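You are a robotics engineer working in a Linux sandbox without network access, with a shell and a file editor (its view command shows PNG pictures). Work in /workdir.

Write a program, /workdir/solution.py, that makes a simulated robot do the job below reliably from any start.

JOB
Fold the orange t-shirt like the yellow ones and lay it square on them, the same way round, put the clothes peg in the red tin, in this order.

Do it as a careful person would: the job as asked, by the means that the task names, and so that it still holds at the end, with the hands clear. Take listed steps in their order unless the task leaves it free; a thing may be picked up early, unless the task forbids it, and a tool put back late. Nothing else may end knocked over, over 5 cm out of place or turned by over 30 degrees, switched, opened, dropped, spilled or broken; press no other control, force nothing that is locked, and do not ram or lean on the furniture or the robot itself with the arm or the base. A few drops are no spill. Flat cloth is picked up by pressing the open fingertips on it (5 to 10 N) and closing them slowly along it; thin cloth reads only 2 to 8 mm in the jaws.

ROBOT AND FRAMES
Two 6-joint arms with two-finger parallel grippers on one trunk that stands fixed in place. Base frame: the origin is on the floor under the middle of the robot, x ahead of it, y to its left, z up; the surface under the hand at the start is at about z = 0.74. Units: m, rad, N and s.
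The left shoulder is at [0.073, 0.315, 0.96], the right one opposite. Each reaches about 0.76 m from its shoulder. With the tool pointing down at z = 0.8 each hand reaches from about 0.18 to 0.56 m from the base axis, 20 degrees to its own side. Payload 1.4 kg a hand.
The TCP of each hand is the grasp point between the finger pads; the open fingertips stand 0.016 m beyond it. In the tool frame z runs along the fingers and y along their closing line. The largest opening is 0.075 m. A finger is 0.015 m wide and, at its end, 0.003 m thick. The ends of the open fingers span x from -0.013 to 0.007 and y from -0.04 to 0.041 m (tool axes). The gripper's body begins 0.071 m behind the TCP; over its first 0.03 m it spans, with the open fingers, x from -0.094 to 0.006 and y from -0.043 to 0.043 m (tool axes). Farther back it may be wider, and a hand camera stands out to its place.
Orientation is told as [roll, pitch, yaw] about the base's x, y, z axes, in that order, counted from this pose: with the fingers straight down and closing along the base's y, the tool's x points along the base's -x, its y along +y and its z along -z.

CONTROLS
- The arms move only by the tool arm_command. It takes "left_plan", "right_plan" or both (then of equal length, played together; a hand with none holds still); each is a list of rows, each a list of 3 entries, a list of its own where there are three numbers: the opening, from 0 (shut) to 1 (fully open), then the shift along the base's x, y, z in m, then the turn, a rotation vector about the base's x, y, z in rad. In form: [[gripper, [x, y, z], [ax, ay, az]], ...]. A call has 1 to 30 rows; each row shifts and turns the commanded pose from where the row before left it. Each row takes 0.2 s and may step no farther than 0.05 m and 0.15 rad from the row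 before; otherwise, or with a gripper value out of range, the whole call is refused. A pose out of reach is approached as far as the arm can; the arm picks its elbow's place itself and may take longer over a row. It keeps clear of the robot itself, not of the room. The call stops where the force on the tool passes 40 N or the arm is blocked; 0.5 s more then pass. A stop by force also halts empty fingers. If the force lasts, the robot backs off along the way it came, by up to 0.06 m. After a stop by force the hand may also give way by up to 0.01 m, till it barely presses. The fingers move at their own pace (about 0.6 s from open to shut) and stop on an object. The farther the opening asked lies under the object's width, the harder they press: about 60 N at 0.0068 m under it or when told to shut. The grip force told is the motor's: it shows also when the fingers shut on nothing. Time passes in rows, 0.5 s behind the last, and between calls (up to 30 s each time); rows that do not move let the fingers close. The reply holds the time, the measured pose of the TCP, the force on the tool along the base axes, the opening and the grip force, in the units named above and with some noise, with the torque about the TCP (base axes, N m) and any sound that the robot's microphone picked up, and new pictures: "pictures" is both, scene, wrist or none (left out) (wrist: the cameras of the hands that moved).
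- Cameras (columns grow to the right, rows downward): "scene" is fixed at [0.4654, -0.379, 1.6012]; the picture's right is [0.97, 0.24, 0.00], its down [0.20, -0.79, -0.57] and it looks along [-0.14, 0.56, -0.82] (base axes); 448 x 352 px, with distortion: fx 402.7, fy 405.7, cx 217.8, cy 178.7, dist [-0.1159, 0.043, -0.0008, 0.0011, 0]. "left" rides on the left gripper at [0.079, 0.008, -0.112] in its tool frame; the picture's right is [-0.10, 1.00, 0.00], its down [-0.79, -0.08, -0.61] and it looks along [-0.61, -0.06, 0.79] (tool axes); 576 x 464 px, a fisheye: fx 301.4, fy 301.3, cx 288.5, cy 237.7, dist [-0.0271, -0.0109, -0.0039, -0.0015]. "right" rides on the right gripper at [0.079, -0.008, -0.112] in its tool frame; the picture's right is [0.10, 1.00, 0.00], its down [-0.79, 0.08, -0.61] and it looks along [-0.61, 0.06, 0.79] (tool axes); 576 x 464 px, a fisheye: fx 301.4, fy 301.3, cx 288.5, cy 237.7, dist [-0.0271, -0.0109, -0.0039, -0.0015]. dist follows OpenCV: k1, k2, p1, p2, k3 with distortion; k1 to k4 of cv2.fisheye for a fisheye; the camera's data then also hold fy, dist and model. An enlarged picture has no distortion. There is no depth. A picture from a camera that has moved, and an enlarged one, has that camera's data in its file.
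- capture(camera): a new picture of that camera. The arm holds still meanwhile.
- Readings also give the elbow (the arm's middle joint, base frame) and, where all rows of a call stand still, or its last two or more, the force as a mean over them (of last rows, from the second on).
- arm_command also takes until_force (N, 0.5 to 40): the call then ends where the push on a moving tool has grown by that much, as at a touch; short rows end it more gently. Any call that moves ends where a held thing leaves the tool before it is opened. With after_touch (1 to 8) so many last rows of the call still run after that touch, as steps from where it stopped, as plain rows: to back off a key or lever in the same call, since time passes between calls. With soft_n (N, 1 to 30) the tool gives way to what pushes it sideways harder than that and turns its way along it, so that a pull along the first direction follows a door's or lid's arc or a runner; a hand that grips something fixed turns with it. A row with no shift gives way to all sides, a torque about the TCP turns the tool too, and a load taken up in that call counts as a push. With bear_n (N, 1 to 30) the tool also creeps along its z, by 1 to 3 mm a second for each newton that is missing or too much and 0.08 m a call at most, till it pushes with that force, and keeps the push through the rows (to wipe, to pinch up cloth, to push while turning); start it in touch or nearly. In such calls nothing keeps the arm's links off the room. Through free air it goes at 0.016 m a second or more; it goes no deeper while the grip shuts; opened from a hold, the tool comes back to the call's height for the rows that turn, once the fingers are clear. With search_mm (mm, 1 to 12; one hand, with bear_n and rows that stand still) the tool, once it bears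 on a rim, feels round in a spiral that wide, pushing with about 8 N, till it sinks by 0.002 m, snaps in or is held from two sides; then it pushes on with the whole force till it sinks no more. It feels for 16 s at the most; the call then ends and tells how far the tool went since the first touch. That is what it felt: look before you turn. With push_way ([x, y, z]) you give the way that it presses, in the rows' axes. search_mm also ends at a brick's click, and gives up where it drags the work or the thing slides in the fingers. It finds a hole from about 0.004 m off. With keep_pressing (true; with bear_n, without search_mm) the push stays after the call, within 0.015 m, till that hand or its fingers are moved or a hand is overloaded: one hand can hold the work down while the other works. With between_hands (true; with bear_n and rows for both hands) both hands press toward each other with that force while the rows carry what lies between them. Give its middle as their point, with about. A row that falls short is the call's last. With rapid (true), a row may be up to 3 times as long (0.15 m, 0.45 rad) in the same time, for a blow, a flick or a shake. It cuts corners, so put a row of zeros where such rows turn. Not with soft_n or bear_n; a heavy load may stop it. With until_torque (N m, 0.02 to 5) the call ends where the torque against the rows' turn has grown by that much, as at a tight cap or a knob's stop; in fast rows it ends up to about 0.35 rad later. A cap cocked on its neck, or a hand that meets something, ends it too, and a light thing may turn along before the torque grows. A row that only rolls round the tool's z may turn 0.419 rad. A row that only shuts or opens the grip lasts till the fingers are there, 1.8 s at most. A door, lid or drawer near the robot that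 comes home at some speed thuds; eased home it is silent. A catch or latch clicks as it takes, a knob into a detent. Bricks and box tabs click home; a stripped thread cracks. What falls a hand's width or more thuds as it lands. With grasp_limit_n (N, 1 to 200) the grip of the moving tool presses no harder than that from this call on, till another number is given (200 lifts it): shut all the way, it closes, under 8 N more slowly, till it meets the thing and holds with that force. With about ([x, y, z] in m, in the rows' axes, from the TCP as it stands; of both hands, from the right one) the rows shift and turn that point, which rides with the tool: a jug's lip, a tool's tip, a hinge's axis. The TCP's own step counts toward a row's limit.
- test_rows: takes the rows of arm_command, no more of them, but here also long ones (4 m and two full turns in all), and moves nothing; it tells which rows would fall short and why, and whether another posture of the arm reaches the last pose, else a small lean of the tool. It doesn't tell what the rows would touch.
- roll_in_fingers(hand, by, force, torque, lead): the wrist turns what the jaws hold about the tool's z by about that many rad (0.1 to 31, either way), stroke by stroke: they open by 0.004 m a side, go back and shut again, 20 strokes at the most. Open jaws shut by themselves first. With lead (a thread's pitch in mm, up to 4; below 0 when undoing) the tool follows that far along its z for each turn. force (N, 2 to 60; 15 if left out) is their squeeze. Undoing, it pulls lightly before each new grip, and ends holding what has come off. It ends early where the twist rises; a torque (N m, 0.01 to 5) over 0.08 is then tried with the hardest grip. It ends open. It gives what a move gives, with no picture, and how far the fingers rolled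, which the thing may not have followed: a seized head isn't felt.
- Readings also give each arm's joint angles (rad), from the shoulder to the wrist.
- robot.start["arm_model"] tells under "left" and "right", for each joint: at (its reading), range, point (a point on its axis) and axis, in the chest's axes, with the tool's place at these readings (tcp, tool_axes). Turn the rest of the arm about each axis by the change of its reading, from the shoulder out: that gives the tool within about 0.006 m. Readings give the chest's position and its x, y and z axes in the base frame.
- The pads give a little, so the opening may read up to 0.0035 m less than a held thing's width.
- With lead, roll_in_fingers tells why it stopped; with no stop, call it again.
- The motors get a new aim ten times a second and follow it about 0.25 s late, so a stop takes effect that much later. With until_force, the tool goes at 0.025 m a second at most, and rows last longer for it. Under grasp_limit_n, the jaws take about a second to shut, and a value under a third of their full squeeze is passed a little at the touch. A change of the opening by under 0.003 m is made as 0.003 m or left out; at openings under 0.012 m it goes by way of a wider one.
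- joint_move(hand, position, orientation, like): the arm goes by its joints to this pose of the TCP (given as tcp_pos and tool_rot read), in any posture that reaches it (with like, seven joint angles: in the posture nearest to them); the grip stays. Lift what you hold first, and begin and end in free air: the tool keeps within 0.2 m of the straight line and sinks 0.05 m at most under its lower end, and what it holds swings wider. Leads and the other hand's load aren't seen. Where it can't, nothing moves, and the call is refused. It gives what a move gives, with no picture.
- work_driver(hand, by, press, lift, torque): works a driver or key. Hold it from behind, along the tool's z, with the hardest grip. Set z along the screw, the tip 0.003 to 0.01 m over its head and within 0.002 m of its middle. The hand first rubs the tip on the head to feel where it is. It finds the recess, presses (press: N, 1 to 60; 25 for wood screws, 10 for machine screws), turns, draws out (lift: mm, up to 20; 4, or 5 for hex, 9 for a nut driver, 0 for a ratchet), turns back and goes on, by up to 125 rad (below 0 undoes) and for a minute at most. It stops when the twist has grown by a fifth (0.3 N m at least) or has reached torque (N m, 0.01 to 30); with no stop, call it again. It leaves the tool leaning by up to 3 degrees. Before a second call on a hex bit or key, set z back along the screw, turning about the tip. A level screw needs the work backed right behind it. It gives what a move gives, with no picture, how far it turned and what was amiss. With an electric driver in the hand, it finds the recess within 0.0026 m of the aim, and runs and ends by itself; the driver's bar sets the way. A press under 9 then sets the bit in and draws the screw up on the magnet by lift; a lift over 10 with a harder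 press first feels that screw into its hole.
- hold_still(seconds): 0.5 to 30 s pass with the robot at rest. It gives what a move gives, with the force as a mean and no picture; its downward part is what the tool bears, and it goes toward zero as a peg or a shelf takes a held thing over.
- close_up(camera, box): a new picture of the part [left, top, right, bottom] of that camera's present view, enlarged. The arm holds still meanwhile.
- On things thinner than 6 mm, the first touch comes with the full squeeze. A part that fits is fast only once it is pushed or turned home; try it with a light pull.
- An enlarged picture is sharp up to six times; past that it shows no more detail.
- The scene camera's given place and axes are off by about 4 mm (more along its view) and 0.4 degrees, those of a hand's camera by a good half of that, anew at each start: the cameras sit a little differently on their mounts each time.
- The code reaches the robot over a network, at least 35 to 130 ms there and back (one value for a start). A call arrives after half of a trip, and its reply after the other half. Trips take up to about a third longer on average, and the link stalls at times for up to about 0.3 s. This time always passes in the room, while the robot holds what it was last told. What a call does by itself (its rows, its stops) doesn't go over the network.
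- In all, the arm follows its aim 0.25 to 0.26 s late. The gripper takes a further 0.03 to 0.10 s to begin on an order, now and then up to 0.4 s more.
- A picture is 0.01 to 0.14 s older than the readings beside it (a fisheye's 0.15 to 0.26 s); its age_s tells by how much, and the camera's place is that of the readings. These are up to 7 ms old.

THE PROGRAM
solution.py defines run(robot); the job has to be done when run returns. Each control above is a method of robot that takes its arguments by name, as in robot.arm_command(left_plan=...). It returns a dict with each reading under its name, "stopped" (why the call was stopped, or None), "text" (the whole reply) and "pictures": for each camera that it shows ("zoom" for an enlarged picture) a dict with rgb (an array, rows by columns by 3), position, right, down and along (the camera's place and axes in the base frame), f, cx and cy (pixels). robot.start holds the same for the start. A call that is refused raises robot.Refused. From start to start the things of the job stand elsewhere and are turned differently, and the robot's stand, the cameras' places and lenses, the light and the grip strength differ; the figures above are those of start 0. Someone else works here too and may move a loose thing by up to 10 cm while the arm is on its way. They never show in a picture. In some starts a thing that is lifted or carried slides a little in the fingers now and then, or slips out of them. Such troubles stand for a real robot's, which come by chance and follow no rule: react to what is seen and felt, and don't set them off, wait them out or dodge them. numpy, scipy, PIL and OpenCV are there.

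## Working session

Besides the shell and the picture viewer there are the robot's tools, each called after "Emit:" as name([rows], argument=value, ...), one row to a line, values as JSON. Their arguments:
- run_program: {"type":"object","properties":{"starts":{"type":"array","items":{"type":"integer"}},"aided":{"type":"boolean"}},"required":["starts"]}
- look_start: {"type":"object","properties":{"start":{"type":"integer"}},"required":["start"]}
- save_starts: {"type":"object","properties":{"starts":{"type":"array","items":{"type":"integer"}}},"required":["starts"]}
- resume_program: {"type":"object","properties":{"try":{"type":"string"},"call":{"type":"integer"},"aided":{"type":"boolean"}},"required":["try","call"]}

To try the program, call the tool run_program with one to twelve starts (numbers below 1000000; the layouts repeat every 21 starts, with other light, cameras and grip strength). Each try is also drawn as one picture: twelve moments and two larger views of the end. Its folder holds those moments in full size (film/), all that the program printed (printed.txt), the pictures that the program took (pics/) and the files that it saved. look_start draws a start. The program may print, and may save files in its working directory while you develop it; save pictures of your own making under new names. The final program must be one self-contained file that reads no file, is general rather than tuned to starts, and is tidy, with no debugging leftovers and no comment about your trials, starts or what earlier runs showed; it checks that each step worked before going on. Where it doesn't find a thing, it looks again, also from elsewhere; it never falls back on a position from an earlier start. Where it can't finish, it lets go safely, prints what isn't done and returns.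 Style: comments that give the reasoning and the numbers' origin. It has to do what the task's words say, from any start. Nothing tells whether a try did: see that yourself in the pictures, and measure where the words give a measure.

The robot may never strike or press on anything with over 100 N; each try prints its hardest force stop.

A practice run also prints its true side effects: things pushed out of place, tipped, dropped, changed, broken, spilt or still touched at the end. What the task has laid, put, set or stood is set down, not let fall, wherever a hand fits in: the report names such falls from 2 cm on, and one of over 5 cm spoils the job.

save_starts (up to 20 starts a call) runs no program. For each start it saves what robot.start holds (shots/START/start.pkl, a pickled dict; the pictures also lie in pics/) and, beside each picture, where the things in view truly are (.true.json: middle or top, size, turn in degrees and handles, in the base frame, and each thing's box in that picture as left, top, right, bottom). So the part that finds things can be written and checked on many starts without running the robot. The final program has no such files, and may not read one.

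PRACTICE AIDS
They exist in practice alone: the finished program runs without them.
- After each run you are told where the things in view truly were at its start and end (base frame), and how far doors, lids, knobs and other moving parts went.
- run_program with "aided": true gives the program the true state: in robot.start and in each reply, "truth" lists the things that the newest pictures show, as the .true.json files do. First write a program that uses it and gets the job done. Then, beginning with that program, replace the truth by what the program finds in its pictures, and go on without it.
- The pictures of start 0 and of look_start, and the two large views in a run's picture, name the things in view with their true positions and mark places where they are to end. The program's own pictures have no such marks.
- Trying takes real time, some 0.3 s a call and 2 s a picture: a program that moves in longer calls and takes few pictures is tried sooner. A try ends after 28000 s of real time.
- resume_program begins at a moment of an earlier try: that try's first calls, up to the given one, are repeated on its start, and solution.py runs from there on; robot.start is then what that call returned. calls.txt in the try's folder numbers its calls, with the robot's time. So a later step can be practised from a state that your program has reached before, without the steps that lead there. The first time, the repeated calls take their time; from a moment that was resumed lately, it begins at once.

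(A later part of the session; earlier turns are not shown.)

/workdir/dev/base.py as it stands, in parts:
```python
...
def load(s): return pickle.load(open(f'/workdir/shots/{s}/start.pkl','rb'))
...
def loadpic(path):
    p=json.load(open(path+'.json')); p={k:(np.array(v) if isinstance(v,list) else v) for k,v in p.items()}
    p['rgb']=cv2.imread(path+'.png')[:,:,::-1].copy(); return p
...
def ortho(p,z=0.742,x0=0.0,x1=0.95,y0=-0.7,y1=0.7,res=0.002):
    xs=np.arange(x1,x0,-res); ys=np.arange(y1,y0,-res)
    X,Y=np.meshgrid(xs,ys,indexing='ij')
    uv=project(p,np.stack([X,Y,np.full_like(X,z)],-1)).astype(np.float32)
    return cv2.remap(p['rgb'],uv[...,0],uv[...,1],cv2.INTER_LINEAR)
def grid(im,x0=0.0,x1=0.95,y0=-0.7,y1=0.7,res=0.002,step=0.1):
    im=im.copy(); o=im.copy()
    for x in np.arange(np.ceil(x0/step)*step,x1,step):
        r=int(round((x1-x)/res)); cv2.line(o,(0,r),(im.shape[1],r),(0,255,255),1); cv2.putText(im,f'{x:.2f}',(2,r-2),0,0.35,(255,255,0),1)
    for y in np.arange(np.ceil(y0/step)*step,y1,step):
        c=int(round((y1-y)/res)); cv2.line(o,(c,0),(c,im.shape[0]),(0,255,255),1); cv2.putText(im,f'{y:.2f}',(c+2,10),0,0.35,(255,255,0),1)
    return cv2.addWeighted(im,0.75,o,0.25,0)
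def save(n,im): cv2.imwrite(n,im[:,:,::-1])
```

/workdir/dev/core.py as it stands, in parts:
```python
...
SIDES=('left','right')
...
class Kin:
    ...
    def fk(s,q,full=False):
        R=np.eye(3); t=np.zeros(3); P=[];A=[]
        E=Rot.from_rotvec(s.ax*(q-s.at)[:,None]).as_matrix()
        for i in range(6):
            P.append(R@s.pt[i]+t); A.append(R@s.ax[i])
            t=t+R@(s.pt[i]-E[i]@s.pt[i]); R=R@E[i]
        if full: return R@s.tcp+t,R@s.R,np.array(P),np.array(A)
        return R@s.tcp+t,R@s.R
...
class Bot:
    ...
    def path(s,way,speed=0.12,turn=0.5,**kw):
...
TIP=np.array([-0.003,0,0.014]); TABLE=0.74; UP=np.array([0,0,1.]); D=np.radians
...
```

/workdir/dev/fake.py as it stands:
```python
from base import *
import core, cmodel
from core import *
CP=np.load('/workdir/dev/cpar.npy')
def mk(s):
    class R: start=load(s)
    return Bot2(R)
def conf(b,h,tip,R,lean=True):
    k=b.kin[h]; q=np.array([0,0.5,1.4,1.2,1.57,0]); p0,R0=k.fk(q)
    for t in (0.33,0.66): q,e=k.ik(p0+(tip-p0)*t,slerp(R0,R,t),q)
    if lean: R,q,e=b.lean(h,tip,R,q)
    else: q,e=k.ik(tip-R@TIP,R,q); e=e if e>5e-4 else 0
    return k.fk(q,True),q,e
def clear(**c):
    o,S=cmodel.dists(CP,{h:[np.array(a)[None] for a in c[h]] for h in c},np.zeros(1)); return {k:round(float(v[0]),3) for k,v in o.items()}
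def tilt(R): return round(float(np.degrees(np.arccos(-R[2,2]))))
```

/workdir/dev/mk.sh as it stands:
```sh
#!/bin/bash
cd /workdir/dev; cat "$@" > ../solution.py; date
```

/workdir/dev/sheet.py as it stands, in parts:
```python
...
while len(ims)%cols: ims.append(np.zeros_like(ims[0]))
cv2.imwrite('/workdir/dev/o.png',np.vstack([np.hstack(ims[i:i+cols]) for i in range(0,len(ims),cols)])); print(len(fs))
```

```bash
cd /workdir/dev; python3 - <<'E'
from fake import *
np.set_printoptions(suppress=True)
for s in (4,0,11):
  st=load(s)
  for h in SIDES:
    k=Kin(st['arm_model'][h],np.array(st['chest position']))
    p,R,P,A=k.fk(np.array([0,0,np.pi/2,0,np.pi/2,0]),True); 
    if s==4: print(h,p.round(4),'\n',R.round(3),'\n',np.c_[P,A].round(4))
    else: print(s,h,p.round(4),P[[0,1,3,5]].round(4).tolist())
E
```

```text
left [0.5653 0.3    1.2401] 
 [[ 0. -0.  1.]
 [-0.  1.  0.]
 [-1. -0.  0.]] 
 [[ 0.06    0.3     0.9192  0.      0.     -1.    ]
 [ 0.08    0.3     0.9601 -0.      1.      0.    ]
 [ 0.08    0.2999  1.2241 -0.      1.     -0.    ]
 [ 0.325   0.3     1.2841 -0.      1.      0.    ]
 [ 0.3989  0.3     1.3235  0.      0.      1.    ]
 [ 0.4343  0.3     1.2841 -1.     -0.0001 -0.    ]]
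right [ 0.5653 -0.3     1.2401] 
 [[ 0.  0.  1.]
 [ 0.  1. -0.]
 [-1.  0.  0.]] 
 [[ 0.06   -0.3     0.9192  0.      0.      1.    ]
 [ 0.08   -0.3     0.9601  0.      1.      0.    ]
 [ 0.08   -0.3     1.2241  0.      1.     -0.    ]
 [ 0.325  -0.3     1.2841  0.      1.     -0.    ]
 [ 0.399  -0.3     1.3236  0.      0.0001 -1.    ]
 [ 0.4343 -0.3     1.2841  1.     -0.0001  0.    ]]
0 left [0.5652 0.3001 1.24  ] [[0.0599, 0.3001, 0.9191], [0.0799, 0.3, 0.96], [0.3249, 0.3, 1.284], [0.4342, 0.3001, 1.284]]
0 right [ 0.5652 -0.2999  1.2399] [[0.0599, -0.2999, 0.9191], [0.0799, -0.2999, 0.96], [0.3249, -0.2998, 1.284], [0.4342, -0.2999, 1.2839]]
11 left [0.5653 0.2999 1.24  ] [[0.06, 0.2999, 0.9192], [0.08, 0.2999, 0.9601], [0.325, 0.2999, 1.284], [0.4342, 0.2999, 1.284]]
11 right [ 0.5654 -0.3001  1.2402] [[0.06, -0.3001, 0.9192], [0.0799, -0.3001, 0.9601], [0.325, -0.3001, 1.2842], [0.4343, -0.3001, 1.2842]]
```

```bash
cd /workdir/dev; cat > c2.py <<'E'
import numpy as np, cv2
from scipy.spatial.transform import Rotation as Rot
SIDES=('left','right'); UP=np.array([0,0,1.]); TABLE=0.74; D=np.radians
DOWN=np.diag([-1.,1.,-1.]); TIP=np.array([-0.003,0,0.014])
BASE={'left':np.array([0.06,0.3,0.96]),'right':np.array([0.06,-0.3,0.96])}
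def rot(v): return Rot.from_rotvec(v).as_matrix()
def rvec(R): return Rot.from_matrix(R).as_rotvec()
def tool(yaw=0.,pitch=0.,roll=0.): return rot([0,0,yaw])@rot([0,-pitch,0])@rot([roll,0,0])@DOWN
def unit(a): return np.array([np.cos(a),np.sin(a),0.])
def slerp(A,B,t): return rot(t*rvec(B@A.T))@A
def bearing(d): return np.arctan2(d[1],d[0])
def flat(d): return np.hypot(d[0],d[1])
def joints(h,tip,R):
    w=tip-R@(TIP+[0.044,0,0.1663])-BASE[h]; z=R[...,2]; x=R[...,0]
    az=np.arctan2(w[...,1],w[...,0]); c,s=np.cos(az),np.sin(az)
    zr=z[...,0]*c+z[...,1]*s; pitch=np.arctan2(z[...,2],zr); q5=np.arcsin(np.clip(z[...,1]*c-z[...,0]*s,-1,1))
    r=np.hypot(w[...,0],w[...,1])-0.02-0.074*np.cos(pitch); up=w[...,2]-0.074*np.sin(pitch); d=np.hypot(r,up)
    q4=np.arctan2(up,r)-np.arccos(np.clip((d*d+0.2522**2-0.264**2)/(2*d*0.2522),-1,1))-0.24-pitch
    a=np.stack([np.sin(pitch)*c,np.sin(pitch)*s,-np.cos(pitch)],-1)
    q6=np.arctan2((np.cross(a,x)*z).sum(-1),(a*x).sum(-1))
    return d,q4,q5,q6
def strain(h,tip,R,spare):
    d,q4,q5,q6=joints(h,tip,R)
    return np.maximum.reduce([d-0.516+spare,0.1*(abs(q4)-1.54)+spare,0.1*(abs(q5)-1.54)+spare,0.1*(abs(q6)-2.06)+spare,0*d])
def lean(h,tip,R,spare=0.012):
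    ax=np.cross(tip-BASE[h],UP); Rs=rot(np.arange(0,1.6,0.01)[:,None]*ax/np.linalg.norm(ax))@R
    e=strain(h,tip,Rs,spare); i=np.argmin(e+0.004*np.arange(len(e))*0.01)
    return Rs[i],e[i]-spare
def project(p,X):
    d=np.asarray(X,float)-p['position']
    x,y,z=d@p['right'],d@p['down'],d@p['along']
    fy=p.get('fy',p['f'])
    if p.get('model')=='fisheye':
        r=np.hypot(x,y); t=np.arctan2(r,z); k=p['dist']
        td=t*(1+k[0]*t**2+k[1]*t**4+k[2]*t**6+k[3]*t**8); s=td/np.maximum(r,1e-9)
        u,v=x*s,y*s; ok=t<1.15
    else:
        ok=z>0.01; z=np.where(ok,z,1); u,v=x/z,y/z
        if 'dist' in p and p.get('model')=='radial':
            k1,k2,p1,p2,k3=p['dist']; r2=u*u+v*v; ok=ok&(r2<1.2); g=1+k1*r2+k2*r2**2+k3*r2**3
            u,v=u*g+2*p1*u*v+p2*(r2+2*u*u), v*g+p1*(r2+2*v*v)+2*p2*u*v
    return np.stack([np.where(ok,p['f']*u+p['cx'],-1e4),np.where(ok,fy*v+p['cy'],-1e4)],-1)
class Bot:
    def __init__(s,robot):
        s.r=robot; s.last=robot.start; s.cam=robot.start['pictures'].get('scene') or robot.capture(camera='scene')['pictures']['scene']
        s.grip={h:min(1.,s.last[h+'_width']/0.075) if s.last[h+'_width']>0.012 else 0. for h in SIDES}
    def pos(s,h): return np.array(s.last[h+'_tcp_pos'])
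    def R(s,h): return Rot.from_euler('xyz',s.last[h+'_tool_rot']).as_matrix()@DOWN
    def tip(s,h): return s.pos(h)+s.R(h)@TIP
    def say(s,tag,hs,want=None):
        L=s.last
        for h in hs:
            e='' if want is None else f"err={((s.tip(h)-want[h][0])*1000).round().astype(int).tolist()}"
            print(f"{L['time']:5.1f} {tag} {h[0]} {s.tip(h).round(3).tolist()} r={np.round(L[h+'_tool_rot'],2).tolist()} Fz={L[h+'_wrist_force'][2]} w={L[h+'_width']} g={L[h+'_finger_force']}",e,L['stopped'] or '',*[f'!! {k[-20:]}: {v}' for k,v in L.items() if k.startswith(h+' ') and 'joints allow' not in k or 'sound' in k])
    def send(s,rows,**kw):
        s.last=s.r.arm_command(**{h+'_plan':r for h,r in rows.items()},**kw)
        for h in rows: s.grip[h]=rows[h][-1][0]
        return not s.last['stopped'] and not any('out of reach' in k for k in s.last)
    def plan(s,way,speed,turn,spare):
        hs=list(way); cur={h:(s.tip(h),s.R(h)) for h in hs}; pose={h:(s.pos(h),s.R(h)) for h in hs}; rows={h:[] for h in hs}
        for i in range(len(way[hs[0]])):
            end={h:(np.array(way[h][i][0],float),lean(h,np.array(way[h][i][0],float),way[h][i][1],spare)[0]) for h in hs}
            n=int(max(1,np.ceil(max(max(np.linalg.norm(end[h][0]-cur[h][0])/speed,np.linalg.norm(rvec(end[h][1]@cur[h][1].T))/turn) for h in hs)/0.2)))
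            for j in range(1,n+1):
                d={}
                for h in hs:
                    t=cur[h][0]+(end[h][0]-cur[h][0])*j/n
                    R,e=lean(h,t,slerp(cur[h][1],end[h][1],j/n),spare)
                    if e>0: print('  unreachable',h,t.round(3),round(e,3))
                    p=t-R@TIP; d[h]=(p-pose[h][0],rvec(R@pose[h][1].T)); pose[h]=(p,R)
                m=int(np.ceil(max(max(np.linalg.norm(a)/0.049,np.linalg.norm(b)/0.148) for a,b in d.values())+1e-9))
                for h in hs: rows[h]+=[[s.grip[h],(d[h][0]/m).tolist(),(d[h][1]/m).tolist()]]*m
            cur=end
        return rows
    def move(s,tag='',speed=0.2,turn=0.74,tol=None,spare=0.012,kw={},**way):
        way={h:(w if isinstance(w,list) else [w]) for h,w in way.items()}; end={h:w[-1] for h,w in way.items()}
        rows=s.plan(way,speed,turn,spare); ok=True
        for i in range(0,len(next(iter(rows.values()))),30):
            ok=s.send({h:rows[h][i:i+30] for h in way},**kw); s.say(tag,way,end)
            if not ok: break
        for _ in range(2):
            if s.last['stopped']: break
            off={h:[end[h]] for h in way if not ok or tol and np.linalg.norm(s.tip(h)-end[h][0])>tol}
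            if not off: break
            if not ok: spare+=0.01
            ok=s.send({h:r[:30] for h,r in s.plan(off,min(speed,0.1),turn,spare).items()},**kw); s.say(tag+'+',off,end)
        return ok
    def jaws(s,seq,creep=0.,**kw):
        n=max(len(v) for v in seq.values())
        ok=s.send({h:[[float(g),[0,0,creep],[0,0,0]] for g in list(v)+[v[-1]]*(n-len(v))] for h,v in seq.items()},**kw); s.say('jaws',seq); return ok
    def pinch(s,op=0.45,n=7,kw={},**tg):
        for h in tg: s.grip[h]=op
        s.move('above',**{h:(tg[h][0]+0.04*UP,tg[h][1]) for h in tg})
        s.move('near',speed=0.1,tol=0.006,**{h:(tg[h][0]+0.014*UP,tg[h][1]) for h in tg})
        press=dict(bear_n=n,push_way=[0,0,-1],**kw)
        s.jaws({h:[op]*6 for h in tg},**press)
        s.jaws({h:list(np.linspace(op,0,int(op*14)+3)[1:])+[0,0] for h in tg},creep=-0.0002,**press)
        s.send({h:[[0,[0,0,0.01],[0,0,0]]]*3 for h in tg},**kw); s.say('up',tg)
    def zoom(s,pts):
        p=s.cam; uv=project(p,np.array(pts,float)); H,W=p['rgb'].shape[:2]
        a=np.clip(uv.min(0),0,[W,H]); b=np.clip(uv.max(0),0,[W,H])
        return s.r.close_up(camera='scene',box=[int(a[0]),int(a[1]),int(b[0]),int(b[1])])['pictures']['zoom']
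    def near(s,c,d=0.1): return s.zoom([np.array(c)+d*np.array([i,j,k]) for i in(-1,1) for j in(-1,1) for k in(-.4,.4)])
def frame(t):
    c=np.array(t['own_corners']); o=(c[0]+c[1])/2; u=np.array(t['neck'])-o; u[2]=0; u/=np.linalg.norm(u); return o,u,np.cross(UP,u),np.arctan2(u[1],u[0])
E
cat > e6.py <<'E'
def run(robot):
    b=Bot(robot)
    o,u,v,a=frame([t for t in robot.start['truth'] if t['name'].startswith('orange')][0])
    Ph=o+0.02*u+0.0945*v; Ps=o+0.415*u+0.0945*v; B=BASE['right']
    d=0
    while flat(Ps-d*u-B)>0.62 and (Ph-d*u)[0]>0.21: d+=0.005
    b.grip['left']=0.4; b.grip['right']=0.4
    b.move('clear',speed=0.24,left=[(np.array([0.3,0.25,0.95]),tool(0)),(Ph+0.06*UP,tool(a,-0.3))],right=[(np.array([0.38,-0.2,0.93]),tool(0,0.3)),(np.array([0.52,-0.28,0.87]),tool(0,0.6))])
    b.pinch(op=0.4,left=(Ph,tool(a,-0.3)))
    b.move('pull',speed=0.1,left=(Ph-d*u+0.02*UP,tool(a-0.3,-0.3,-0.6)))
    t=[t for t in robot.capture(camera='scene')['truth'] if t['name'].startswith('orange')][0]
    c=np.array(t['own_corners']); v2=c[3]-c[2]; v2[2]=0; v2/=np.linalg.norm(v2); u2=np.cross(v2,UP); a2=bearing(u2)
    Ps=np.array(t['neck'])-0.019*u2+0.0945*v2; az=bearing(Ps-B)
    b.pinch(op=0.4,right=(Ps,tool((a2+az)/2,D(35))))
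    L=0.39; at=D(-20); ut=unit(at); vt=np.cross(UP,ut); H=np.array([0.286,0.08,TABLE])
    def line(P,ang,pl=0.,pr=0.,rl=0.): return (P,tool(ang,pl,rl)),(P+L*unit(ang),tool(ang+0.3,pr))
    def both(tag,ls,**k): b.move(tag,left=[l[0] for l in ls],right=[l[1] for l in ls],**k)
    P0=b.tip('left'); d=b.tip('right')-P0; a0=bearing(d); print('L0',np.linalg.norm(d)); P0[2]=TABLE
    S=H-0.01*vt+0.36*UP
    both('lift',[line(P0+0.09*UP+[0,0.02,0],a0-0.08,-0.2,D(35),-0.6)]+[line(P0+(S-P0)*[k*k,k,0]+(0.1+0.26*min(1,k*1.6))*UP,a0+(at-a0)*k,0.3*k,D(35),-0.6*(1-k)) for k in (0.25,0.5,0.75,1)],speed=0.15,tol=0.02)
    both('leg1',[line(H-0.14*vt+0.23*UP,at,0.2,0.3)],speed=0.1)
    both('leg1',[line(H-0.185*vt+0.183*UP,at,0.1,0.3)],speed=0.1)
    Z=[H+i*ut+j*vt+k*UP for i in(-0.04,0.45) for j in(-0.22,0.03) for k in(0,0.05)]
    b.zoom(Z)
    both('leg2',[line(H-0.09*vt+0.09*UP,at,0.,0.3)],speed=0.1)
    both('leg2',[line(H-0.01*vt+0.016*UP,at,0.,0.3)],speed=0.1)
    b.zoom(Z)
    both('taut',[line(H+0.012*vt+0.012*UP,at,0.,0.3)],speed=0.05)
    b.zoom(Z)
    b.jaws({h:[0.35] for h in SIDES})
    b.move('up',left=[(b.tip('left')+0.06*UP+0.01*vt,tool(at)),(np.array([0.3,0.25,0.9]),tool(0))],right=[(b.tip('right')+0.06*UP+0.01*vt,b.R('right')),(np.array([0.36,-0.35,0.9]),tool(0.3))])
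    b.zoom(Z); print([t for t in robot.capture(camera='scene')['truth'] if t['name'].startswith('orange')])
E
python3 - <<'E'
import sys; sys.path.insert(0,'/workdir/dev')
from fake import *
import c2
b=mk(4); rng=np.random.default_rng(0)
for h in SIDES:
  for i in range(2):
    q=np.array([0,0.8,1.2,0.6,1.57,0])+rng.uniform(-.6,.6,6); p,R=b.kin[h].fk(q); print(q.round(2),np.round(c2.joints(h,p+R@TIP,R),3))
E
./mk.sh c2.py e6.py
```

```text
[0.16 0.52 0.65 0.02 1.95 0.5 ] [ 0.506  0.021  0.375 -0.495]
[ 0.13  1.08  1.25  1.12  1.95 -0.6 ] [0.451 1.122 0.378 0.597]
[0.43 0.24 1.48 0.21 2.01 0.05] [ 0.421  0.212 -0.435  0.05 ]
[-0.24  0.71  0.63  0.15  1.77  0.18] [ 0.506  0.15  -0.204  0.177]
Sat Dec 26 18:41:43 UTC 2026
```

Emit:
run_program(starts=[4,16,1], aided=true)

```text
start 4: the program ran to its end; ended at 48 s after 29 calls; force stops 0; side effects: none; picture: runs/010_start4/film.png
truly, at the start (base frame, m): orange t-shirt middle [0.492, -0.098, 0.742], its own corners (two of the hem, then the upper outer ends) [[0.234, 0.025, 0.742], [0.294, -0.303, 0.742], [0.65, -0.326, 0.743], [0.56, 0.171, 0.743]], the middle of its top edge [0.692, -0.062, 0.742], 100% lying open; clothes peg middle [0.515, 0.396, 0.747], turned -73.0 degrees; peg tin top [0.668, 0.339, 0.744], turned -112.0 degrees; folded yellow t-shirt middle [0.336, 0.309, 0.771], turned -88.0 degrees; folded yellow t-shirt middle [0.347, 0.302, 0.75], turned -90.0 degrees
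truly, at the end (base frame, m): orange t-shirt middle [0.467, -0.048, 0.747], its own corners (two of the hem, then the upper outer ends) [[0.261, 0.049, 0.742], [0.247, 0.006, 0.742], [0.581, -0.023, 0.741], [0.561, -0.144, 0.751]], the middle of its top edge [0.653, -0.115, 0.742], 52% lying open; clothes peg middle [0.515, 0.396, 0.747], turned -73.0 degrees; peg tin top [0.668, 0.339, 0.744], turned -112.0 degrees; folded yellow t-shirt middle [0.336, 0.309, 0.771], turned -88.0 degrees; folded yellow t-shirt middle [0.347, 0.302, 0.75], turned -90.0 degrees; porch post middle [0.37, -0.475, 0.764], turned -90.0 degrees; porch post middle [0.29, -0.475, 0.764], turned -90.0 degrees; chimney middle [0.47, -0.475, 0.759], turned -90.0 degrees; gable with a hole middle [0.295, -0.535, 0.777], turned 0.0 degrees; plain gable middle [0.475, -0.535, 0.777], turned 0.0 degrees; long plain log middle [0.295, -0.595, 0.75], turned 0.0 degrees; long green log middle [0.475, -0.595, 0.75], turned 0.0 degrees; long green log middle [0.295, -0.645, 0.75], turned 0.0 degrees; long plain log middle [0.475, -0.645, 0.75], turned 0.0 degrees; long plain log middle [0.295, -0.695, 0.75], turned 0.0 degrees; long plain log middle [0.475, -0.695, 0.75], turned 0.0 degrees
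.765] r=[0.0, -0.61, 0.42] Fz=1.0 w=0.03 g=0.1 err=[3, 0, 9] 
 17.0 near+ r [0.583, 0.05, 0.758] r=[-0.0, -0.6, 0.41] Fz=2.1 w=0.03 g=0.0 err=[0, -3, 2] 
 18.8 jaws r [0.586, 0.051, 0.748] r=[-0.0, -0.61, 0.4] Fz=4.4 w=0.03 g=0.1  
 26.2 jaws r [0.591, 0.056, 0.747] r=[-0.0, -0.64, 0.4] Fz=7.2 w=0.003 g=22.5  
 27.4 up r [0.591, 0.056, 0.748] r=[-0.0, -0.64, 0.4] Fz=5.2 w=0.003 g=22.7  
L0 0.39596423681761317
 31.4 lift l [0.279, 0.062, 1.107] r=[-0.13, -0.44, -0.33] Fz=-2.7 w=0.0027 g=50.2 err=[-3, -8, 7] 
 31.4 lift r [0.629, -0.066, 1.051] r=[0.28, -0.94, -0.22] Fz=0.5 w=0.003 g=21.7 err=[-20, -3, -49] 
 32.8 lift+ r [0.645, -0.064, 1.133] r=[0.52, -1.08, -0.46] Fz=-3.1 w=0.003 g=22.0 err=[-4, -2, 33] 
 33.8 lift+ r [0.649, -0.063, 1.112] r=[0.47, -1.06, -0.41] Fz=0.1 w=0.003 g=23.0 err=[0, 0, 12] 
 36.5 leg1 l [0.242, -0.04, 0.973] r=[0.02, -0.2, -0.38] Fz=-0.9 w=0.0027 g=50.2 err=[3, 12, 3] 
 36.5 leg1 r [0.611, -0.184, 0.961] r=[0.05, -0.56, -0.1] Fz=-2.9 w=0.003 g=21.6 err=[6, 1, -9] 
 38.3 leg1 l [0.228, -0.095, 0.923] r=[0.01, -0.13, -0.35] Fz=-2.0 w=0.0027 g=50.2 err=[6, -1, 0] 
 38.3 leg1 r [0.592, -0.231, 0.925] r=[0.01, -0.4, -0.05] Fz=-3.1 w=0.003 g=22.1 err=[2, -3, 2] 
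 40.3 leg2 l [0.248, -0.005, 0.815] r=[0.04, 0.04, -0.32] Fz=-1.5 w=0.0027 g=50.5 err=[-7, 0, -15] 
 40.3 leg2 r [0.608, -0.143, 0.824] r=[0.06, -0.39, -0.05] Fz=-1.1 w=0.003 g=21.9 err=[-14, -5, -6] 
 42.1 leg2 l [0.282, 0.069, 0.762] r=[-0.01, 0.01, -0.34] Fz=-1.2 w=0.0027 g=50.2 err=[0, -2, 6] 
 42.1 leg2 r [0.649, -0.062, 0.753] r=[0.16, -0.59, -0.11] Fz=1.1 w=0.003 g=21.5 err=[0, 1, -3] 
 43.4 taut l [0.291, 0.087, 0.753] r=[-0.02, -0.01, -0.36] Fz=-1.6 w=0.0027 g=50.2 err=[1, -4, 1] 
 43.4 taut r [0.665, -0.037, 0.769] r=[0.24, -0.68, -0.17] Fz=0.1 w=0.003 g=22.5 err=[9, 5, 17] 
 44.4 jaws l [0.29, 0.089, 0.753] r=[-0.02, -0.01, -0.37] Fz=-1.9 w=0.0265 g=0.0  
 44.4 jaws r [0.669, -0.036, 0.771] r=[0.25, -0.69, -0.18] Fz=1.4 w=0.026 g=0.1  
 47.8 up l [0.301, 0.249, 0.894] r=[-0.01, -0.01, 0.01] Fz=-1.0 w=0.0267 g=0.1 err=[1, -1, -6] 
 47.8 up r [0.372, -0.349, 0.876] r=[-0.01, -0.03, 0.26] Fz=0.4 w=0.026 g=0.0 err=[12, 1, -24] 
[{'name': 'orange t-shirt', 'centre': [0.467, -0.048, 0.747], 'corners': [[0.281, 0.104, 0.745], [0.22, -0.059, 0.747], [0.647, -0.172, 0.742], [0.672, -0.023, 0.745]], 'top_z': 0.764, 'own_corners': [[0.261, 0.049, 0.742], [0.247, 0.006, 0.742], [0.581, -0.023, 0.741], [0.561, -0.144, 0.751]], 'lies_open': 0.52, 'neck': [0.653, -0.115, 0.742]}]

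start 16: the program ran to its end; ended at 49 s after 29 calls; force stops 0; side effects: none; picture: runs/010_start16/film.png
truly, at the start (base frame, m): orange t-shirt middle [0.456, -0.087, 0.742], its own corners (two of the hem, then the upper outer ends) [[0.193, 0.024, 0.742], [0.268, -0.301, 0.742], [0.624, -0.307, 0.743], [0.511, 0.185, 0.743]], the middle of its top edge [0.654, -0.041, 0.742], 100% lying open; clothes peg middle [0.477, 0.303, 0.747], turned -110.0 degrees; peg tin top [0.59, 0.252, 0.744], turned -64.0 degrees; folded yellow t-shirt middle [0.28, 0.427, 0.771], turned -88.0 degrees; folded yellow t-shirt middle [0.291, 0.42, 0.75], turned -91.0 degrees
truly, at the end (base frame, m): orange t-shirt middle [0.464, -0.055, 0.748], its own corners (two of the hem, then the upper outer ends) [[0.255, 0.047, 0.742], [0.237, -0.014, 0.742], [0.581, -0.03, 0.741], [0.554, -0.142, 0.746]], the middle of its top edge [0.649, -0.121, 0.742], 52% lying open; clothes peg middle [0.477, 0.303, 0.747], turned -110.0 degrees; peg tin top [0.59, 0.252, 0.744], turned -64.0 degrees; porch post middle [0.32, -0.475, 0.764], turned -90.0 degrees; chimney middle [0.42, -0.475, 0.759], turned -90.0 degrees; porch post middle [0.24, -0.475, 0.764], turned -90.0 degrees; folded yellow t-shirt middle [0.28, 0.427, 0.771], turned -88.0 degrees; folded yellow t-shirt middle [0.291, 0.42, 0.75], turned -91.0 degrees; plain gable middle [0.425, -0.535, 0.777], turned 0.0 degrees; gable with a hole middle [0.245, -0.535, 0.777], turned 0.0 degrees; long green log middle [0.425, -0.595, 0.75], turned 0.0 degrees; long plain log middle [0.245, -0.595, 0.75], turned 0.0 degrees; red tin middle [0.59, 0.252, 0.76], turned -64.0 degrees; long plain log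 middle [0.425, -0.645, 0.75], turned 0.0 degrees; long green log middle [0.245, -0.645, 0.75], turned 0.0 degrees; long plain log middle [0.425, -0.695, 0.75], turned 0.0 degrees
793] r=[0.02, -0.67, 0.41] Fz=-0.1 w=0.0302 g=0.2 err=[14, 7, 11] 
 21.6 near r [0.582, 0.049, 0.761] r=[0.0, -0.59, 0.4] Fz=1.1 w=0.0302 g=0.0 err=[0, -2, 5] 
 23.4 jaws r [0.58, 0.048, 0.748] r=[-0.0, -0.58, 0.4] Fz=3.0 w=0.0302 g=0.0  
 27.2 jaws r [0.589, 0.055, 0.747] r=[0.0, -0.63, 0.4] Fz=8.4 w=0.0018 g=57.7  
 28.4 up r [0.589, 0.055, 0.749] r=[0.0, -0.63, 0.4] Fz=4.0 w=0.0018 g=57.5  
L0 0.39376950617328055
 32.3 lift l [0.279, 0.063, 1.109] r=[-0.13, -0.44, -0.32] Fz=-4.3 w=0.0036 g=20.3 err=[-3, -8, 9] 
 32.3 lift r [0.626, -0.068, 1.052] r=[0.26, -0.92, -0.2] Fz=-1.7 w=0.0018 g=58.2 err=[-23, -5, -48] 
 33.5 lift+ r [0.646, -0.066, 1.136] r=[0.53, -1.09, -0.47] Fz=-2.9 w=0.0018 g=57.3 err=[-3, -3, 36] 
 34.5 lift+ r [0.65, -0.063, 1.107] r=[0.46, -1.06, -0.41] Fz=0.8 w=0.0018 g=58.0 err=[1, 0, 7] 
 37.3 leg1 l [0.243, -0.042, 0.97] r=[0.03, -0.2, -0.36] Fz=-2.1 w=0.0036 g=19.5 err=[5, 10, 0] 
 37.3 leg1 r [0.612, -0.18, 0.963] r=[0.07, -0.58, -0.11] Fz=-4.0 w=0.0018 g=57.6 err=[8, 5, -7] 
 38.7 leg1 l [0.225, -0.091, 0.924] r=[0.02, -0.11, -0.36] Fz=-1.6 w=0.0036 g=19.8 err=[2, 3, 1] 
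 38.7 leg1 r [0.591, -0.229, 0.924] r=[0.01, -0.4, -0.06] Fz=-2.2 w=0.0018 g=57.8 err=[2, -2, 1] 
 40.8 leg2 l [0.249, -0.012, 0.82] r=[0.02, 0.03, -0.32] Fz=0.3 w=0.0036 g=19.7 err=[-7, -7, -10] 
 40.8 leg2 r [0.61, -0.142, 0.828] r=[0.06, -0.39, -0.03] Fz=-1.0 w=0.0018 g=58.0 err=[-12, -4, -2] 
 42.9 leg2 l [0.283, 0.068, 0.76] r=[-0.02, -0.0, -0.35] Fz=-0.8 w=0.0036 g=19.9 err=[1, -3, 4] 
 42.9 leg2 r [0.653, -0.064, 0.756] r=[0.16, -0.6, -0.12] Fz=1.5 w=0.0018 g=57.8 err=[4, -1, 0] 
 44.2 taut l [0.288, 0.088, 0.752] r=[-0.02, -0.0, -0.35] Fz=-0.5 w=0.0036 g=20.1 err=[-2, -3, 0] 
 44.2 taut r [0.662, -0.04, 0.763] r=[0.22, -0.66, -0.16] Fz=1.4 w=0.0018 g=58.4 err=[5, 2, 11] 
 45.3 jaws l [0.289, 0.088, 0.752] r=[-0.02, -0.0, -0.36] Fz=-0.1 w=0.0266 g=0.1  
 45.3 jaws r [0.664, -0.039, 0.764] r=[0.23, -0.67, -0.17] Fz=1.3 w=0.0258 g=0.0  
 48.7 up l [0.301, 0.25, 0.893] r=[-0.01, 0.01, 0.0] Fz=-2.2 w=0.0266 g=0.0 err=[1, 0, -7] 
 48.7 up r [0.368, -0.347, 0.878] r=[-0.0, -0.02, 0.26] Fz=0.6 w=0.0258 g=0.1 err=[8, 3, -22] 
[{'name': 'orange t-shirt', 'centre': [0.464, -0.055, 0.748], 'corners': [[0.278, 0.1, 0.744], [0.217, -0.077, 0.75], [0.644, -0.176, 0.749], [0.67, -0.034, 0.748]], 'top_z': 0.768, 'own_corners': [[0.255, 0.047, 0.742], [0.237, -0.014, 0.742], [0.581, -0.03, 0.741], [0.554, -0.142, 0.746]], 'lies_open': 0.52, 'neck': [0.649, -0.121, 0.742]}]

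start 1: the program ran to its end; ended at 40 s after 27 calls; force stops 0; side effects: none; picture: runs/010_start1/film.png
truly, at the start (base frame, m): orange t-shirt middle [0.497, -0.113, 0.742], its own corners (two of the hem, then the upper outer ends) [[0.288, 0.081, 0.742], [0.247, -0.249, 0.742], [0.579, -0.377, 0.743], [0.642, 0.123, 0.743]], the middle of its top edge [0.698, -0.138, 0.742], 100% lying open; clothes peg middle [0.537, 0.368, 0.747], turned -89.0 degrees; peg tin top [0.653, 0.319, 0.744], turned -67.0 degrees; folded yellow t-shirt middle [0.341, 0.342, 0.771], turned -106.0 degrees; folded yellow t-shirt middle [0.348, 0.332, 0.75], turned -109.0 degrees
truly, at the end (base frame, m): orange t-shirt middle [0.467, -0.065, 0.749], its own corners (two of the hem, then the upper outer ends) [[0.258, 0.05, 0.742], [0.243, -0.021, 0.742], [0.567, -0.083, 0.741], [0.545, -0.156, 0.746]], the middle of its top edge [0.651, -0.133, 0.742], 52% lying open; clothes peg middle [0.537, 0.368, 0.747], turned -89.0 degrees; peg tin top [0.653, 0.319, 0.744], turned -67.0 degrees; folded yellow t-shirt middle [0.341, 0.342, 0.771], turned -106.0 degrees; folded yellow t-shirt middle [0.348, 0.332, 0.75], turned -109.0 degrees; porch post middle [0.37, -0.525, 0.764], turned -90.0 degrees; porch post middle [0.29, -0.525, 0.764], turned -90.0 degrees; chimney middle [0.47, -0.525, 0.759], turned -90.0 degrees; gable with a hole middle [0.295, -0.585, 0.777], turned 0.0 degrees; plain gable middle [0.475, -0.585, 0.777], turned 0.0 degrees; long plain log middle [0.295, -0.645, 0.75], turned 0.0 degrees; long green log middle [0.475, -0.645, 0.75], turned 0.0 degrees; long green log middle [0.295, -0.695, 0.75], turned 0.0 degrees; long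 plain log middle [0.475, -0.695, 0.75], turned 0.0 degrees; red tin middle [0.653, 0.319, 0.76], turned -67.0 degrees; long plain log middle [0.475, -0.745, 0.75], turned 0.0 degrees
0.38] Fz=-1.4 w=0.0034 g=32.6 err=[-8, 13, -9] 
 14.1 above r [0.627, 0.022, 0.799] r=[0.06, -0.69, 0.23] Fz=0.0 w=0.0302 g=0.1 err=[20, 12, 17] 
 15.3 near r [0.602, 0.006, 0.756] r=[-0.01, -0.58, 0.23] Fz=6.5 w=0.0302 g=0.0 err=[-4, -3, 0] 
 17.0 jaws r [0.603, 0.007, 0.755] r=[-0.01, -0.59, 0.23] Fz=5.6 w=0.0302 g=0.1  
 20.8 jaws r [0.607, 0.009, 0.753] r=[-0.0, -0.61, 0.22] Fz=9.1 w=0.0018 g=50.4  
 21.9 up r [0.607, 0.009, 0.756] r=[-0.0, -0.61, 0.22] Fz=5.9 w=0.0018 g=50.2  
L0 0.38784136906610656
 25.6 lift l [0.286, 0.061, 1.107] r=[-0.13, -0.47, -0.33] Fz=-3.0 w=0.0032 g=31.8 err=[3, -10, 7] 
 25.6 lift r [0.628, -0.067, 1.062] r=[0.28, -0.95, -0.22] Fz=0.3 w=0.0018 g=50.2 err=[-21, -4, -38] 
 26.7 lift+ r [0.643, -0.066, 1.119] r=[0.47, -1.06, -0.41] Fz=-2.4 w=0.0018 g=50.1 err=[-6, -3, 19] 
 29.3 leg1 l [0.241, -0.042, 0.973] r=[0.03, -0.2, -0.38] Fz=-1.8 w=0.0032 g=31.5 err=[2, 9, 3] 
 29.3 leg1 r [0.616, -0.184, 0.974] r=[0.08, -0.6, -0.13] Fz=-1.9 w=0.0018 g=50.0 err=[11, 1, 4] 
 30.7 leg1 l [0.225, -0.091, 0.925] r=[0.02, -0.11, -0.35] Fz=-1.8 w=0.0032 g=31.5 err=[2, 3, 2] 
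 30.7 leg1 r [0.598, -0.229, 0.93] r=[0.02, -0.41, -0.06] Fz=0.7 w=0.0018 g=49.8 err=[8, -1, 7] 
 32.7 leg2 l [0.248, -0.007, 0.816] r=[0.02, 0.04, -0.32] Fz=-0.5 w=0.0032 g=31.3 err=[-7, -2, -14] 
 32.7 leg2 r [0.604, -0.142, 0.825] r=[0.05, -0.38, -0.04] Fz=-1.2 w=0.0018 g=50.1 err=[-17, -4, -5] 
 34.4 leg2 l [0.282, 0.067, 0.76] r=[-0.01, 0.0, -0.34] Fz=0.5 w=0.0032 g=32.2 err=[0, -3, 4] 
 34.4 leg2 r [0.652, -0.065, 0.761] r=[0.17, -0.6, -0.13] Fz=2.3 w=0.0018 g=50.3 err=[3, -2, 5] 
 35.6 taut l [0.291, 0.086, 0.752] r=[-0.02, -0.01, -0.36] Fz=0.3 w=0.0032 g=32.0 err=[1, -5, 0] 
 35.6 taut r [0.662, -0.042, 0.759] r=[0.22, -0.66, -0.16] Fz=3.7 w=0.0018 g=49.7 err=[6, 0, 7] 
 36.7 jaws l [0.291, 0.087, 0.753] r=[-0.02, -0.01, -0.37] Fz=-0.9 w=0.0263 g=0.0  
 36.7 jaws r [0.665, -0.038, 0.761] r=[0.23, -0.68, -0.17] Fz=2.5 w=0.0257 g=0.6  
 40.0 up l [0.305, 0.249, 0.897] r=[-0.01, -0.01, 0.0] Fz=-1.7 w=0.0263 g=0.0 err=[5, -1, -3] 
 40.0 up r [0.369, -0.346, 0.871] r=[-0.01, -0.01, 0.27] Fz=0.2 w=0.0257 g=0.1 err=[9, 4, -29] 
[{'name': 'orange t-shirt', 'centre': [0.467, -0.065, 0.749], 'corners': [[0.284, 0.101, 0.747], [0.223, -0.077, 0.742], [0.643, -0.189, 0.742], [0.675, -0.057, 0.747]], 'top_z': 0.77, 'own_corners': [[0.258, 0.05, 0.742], [0.243, -0.021, 0.742], [0.567, -0.083, 0.741], [0.545, -0.156, 0.746]], 'lies_open': 0.52, 'neck': [0.651, -0.133, 0.742]}]
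```

```bash
cd /workdir; ls runs; cat dev/log.sh >/dev/null; cat > dev/log.sh <<'E'
#!/bin/bash
f=$(ls -d /workdir/runs/$(printf %03d $1)_*)/printed.txt
sed -e 's/, /,/g' -e 's/  */ /g' -e 's/as far as the arm can: //' $f | cut -c1-${2:-230}
E
dev/log.sh 10 330
```

```text
003_start4
004_start4
005_start4
006_start4
007_start4
008_start4
009_start4
010_start1
010_start16
010_start4sed: read error on /workdir/runs/010_start1: Is a directory
```

```bash
cd /workdir/dev; cat > log.sh <<'E'
#!/bin/bash
d=/workdir/runs/$(printf %03d $1)_start$2; cat $d/log.txt $d/printed.txt 2>/dev/null | sed -e 's/, /,/g' -e 's/  */ /g' -e 's/as far as the arm can: //' | cut -c1-${3:-230}
E
cat > ov.py <<'E'
"ov.py RUN starts box(x0,x1,y0,y1,z) idx(list of zoom indices) [W]"
import sys,glob
from base import *
x0,x1,y0,y1,z=map(float,sys.argv[3].split(',')); W=int(sys.argv[5]) if len(sys.argv)>5 else 420
rows=[]
for s in sys.argv[2].split(','):
    fs=sorted(glob.glob(f'/workdir/runs/{int(sys.argv[1]):03d}_start{s}/pics/*zoom.png')); ims=[]
    for n in sys.argv[4].split(','):
        p=loadpic(fs[int(n)][:-4]); res=(y1-y0)/W
        im=grid(ortho(p,z,x0,x1,y0,y1,res),x0,x1,y0,y1,res,0.05); cv2.putText(im,f's{s} {fs[int(n)][-12:-9]}',(40,28),0,0.5,(255,0,0),2); ims.append(im)
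    rows.append(ims)
if len(rows[0])==1:
    ims=[r[0] for r in rows]; c=max(1,1400//W)
    if len(ims)>c:
        while len(ims)%c: ims.append(0*ims[0])
    rows=[ims[i:i+c] for i in range(0,len(ims),c)]
save('/workdir/dev/o.png',np.vstack([np.hstack(r) for r in rows]))
E
python3 ov.py 10 4,16,1 0.17,0.72,-0.24,0.16,0.747 -1 440; ./log.sh 10 4 | head -18
```

```text
 3.2 clear l [0.266,-0.035,0.801] r=[0.01,0.28,0.14] Fz=-0.4 w=0.0305 g=0.1 err=[-1,8,-1] 
 3.2 clear r [0.509,-0.281,0.874] r=[-0.01,-0.58,-0.01] Fz=0.7 w=0.03 g=0.1 err=[-11,-1,4] 
 3.9 above l [0.263,-0.04,0.785] r=[0.02,0.31,0.2] Fz=0.1 w=0.0305 g=0.1 err=[-4,2,3] 
 4.9 near l [0.268,-0.047,0.759] r=[0.0,0.31,0.2] Fz=1.2 w=0.0305 g=0.0 err=[1,-4,3] 
 6.7 jaws l [0.27,-0.049,0.748] r=[-0.01,0.31,0.19] Fz=4.4 w=0.0302 g=0.1 
 10.1 jaws l [0.27,-0.055,0.747] r=[-0.04,0.32,0.19] Fz=8.2 w=0.003 g=50.3 
 11.2 up l [0.269,-0.055,0.75] r=[-0.03,0.33,0.19] Fz=3.0 w=0.003 g=50.3 
 12.6 pull l [0.205,-0.044,0.754] r=[-0.52,0.34,-0.07] Fz=0.6 w=0.003 g=50.1 err=[-3,9,-8] 
 15.2 above r [0.591,0.059,0.79] r=[0.04,-0.66,0.42] Fz=1.3 w=0.03 g=0.0 err=[8,7,8] 
 16.1 near r [0.586,0.052,0.765] r=[0.0,-0.61,0.42] Fz=1.0 w=0.03 g=0.1 err=[3,0,9] 
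 17.0 near+ r [0.583,0.05,0.758] r=[-0.0,-0.6,0.41] Fz=2.1 w=0.03 g=0.0 err=[0,-3,2] 
 18.8 jaws r [0.586,0.051,0.748] r=[-0.0,-0.61,0.4] Fz=4.4 w=0.03 g=0.1 
 26.2 jaws r [0.591,0.056,0.747] r=[-0.0,-0.64,0.4] Fz=7.2 w=0.003 g=22.5 
 27.4 up r [0.591,0.056,0.748] r=[-0.0,-0.64,0.4] Fz=5.2 w=0.003 g=22.7 
L0 0.39596423681761317
 31.4 lift l [0.279,0.062,1.107] r=[-0.13,-0.44,-0.33] Fz=-2.7 w=0.0027 g=50.2 err=[-3,-8,7] 
 31.4 lift r [0.629,-0.066,1.051] r=[0.28,-0.94,-0.22] Fz=0.5 w=0.003 g=21.7 err=[-20,-3,-49] 
 32.8 lift+ r [0.645,-0.064,1.133] r=[0.52,-1.08,-0.46] Fz=-3.1 w=0.003 g=22.0 err=[-4,-2,33] 
```

View /workdir/dev/o.png

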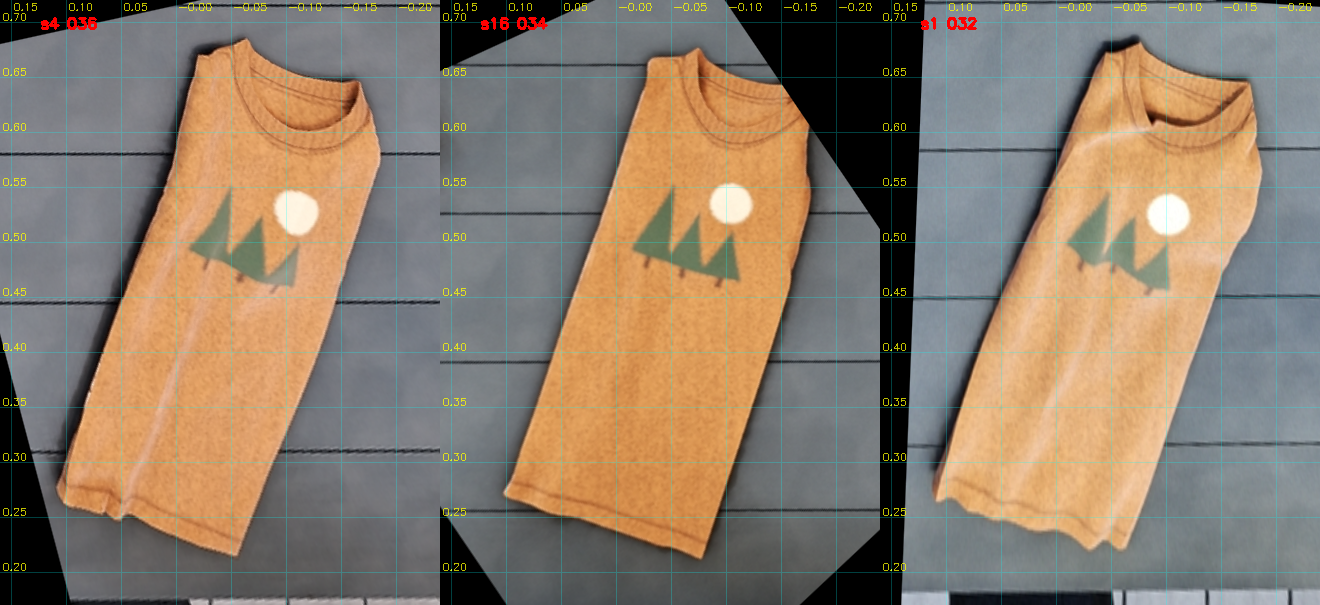

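```bash
cd /workdir/dev; python3 - <<'E'
import cv2,numpy as np,glob
rows=[np.hstack([cv2.imread(f) for f in sorted(glob.glob(f'/workdir/runs/010_start{s}/pics/*zoom.png'))[:3]]) for s in (4,16,1)]
cv2.imwrite('o.png',np.vstack(rows))
E
./log.sh 10 16 | head -16
```

```text
 3.4 clear l [0.228,-0.034,0.804] r=[0.01,0.29,0.2] Fz=0.0 w=0.0304 g=0.1 err=[-1,8,2] 
 3.4 clear r [0.51,-0.28,0.873] r=[-0.01,-0.58,-0.02] Fz=1.2 w=0.0302 g=0.0 err=[-10,0,3] 
 4.2 above l [0.229,-0.043,0.786] r=[0.01,0.3,0.24] Fz=1.3 w=0.0304 g=0.1 err=[1,-1,4] 
 5.2 near l [0.234,-0.051,0.761] r=[-0.02,0.29,0.24] Fz=2.0 w=0.0304 g=0.0 err=[6,-9,5] 
 6.0 near+ l [0.228,-0.042,0.754] r=[-0.0,0.3,0.24] Fz=1.3 w=0.0304 g=0.0 err=[-1,0,-2] 
 7.8 jaws l [0.228,-0.044,0.748] r=[-0.01,0.3,0.23] Fz=6.9 w=0.0304 g=0.2 
 15.2 jaws l [0.224,-0.046,0.748] r=[-0.02,0.33,0.23] Fz=8.4 w=0.0038 g=21.1 
 16.4 up l [0.224,-0.045,0.75] r=[-0.02,0.33,0.23] Fz=-0.7 w=0.0038 g=21.6 
 17.8 pull l [0.202,-0.031,0.755] r=[-0.49,0.32,-0.03] Fz=-1.5 w=0.0038 g=21.0 err=[-7,16,-7] 
 20.2 above r [0.596,0.058,0.793] r=[0.02,-0.67,0.41] Fz=-0.1 w=0.0302 g=0.2 err=[14,7,11] 
 21.6 near r [0.582,0.049,0.761] r=[0.0,-0.59,0.4] Fz=1.1 w=0.0302 g=0.0 err=[0,-2,5] 
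 23.4 jaws r [0.58,0.048,0.748] r=[-0.0,-0.58,0.4] Fz=3.0 w=0.0302 g=0.0 
 27.2 jaws r [0.589,0.055,0.747] r=[0.0,-0.63,0.4] Fz=8.4 w=0.0018 g=57.7 
 28.4 up r [0.589,0.055,0.749] r=[0.0,-0.63,0.4] Fz=4.0 w=0.0018 g=57.5 
L0 0.39376950617328055
 32.3 lift l [0.279,0.063,1.109] r=[-0.13,-0.44,-0.32] Fz=-4.3 w=0.0036 g=20.3 err=[-3,-8,9] 
```

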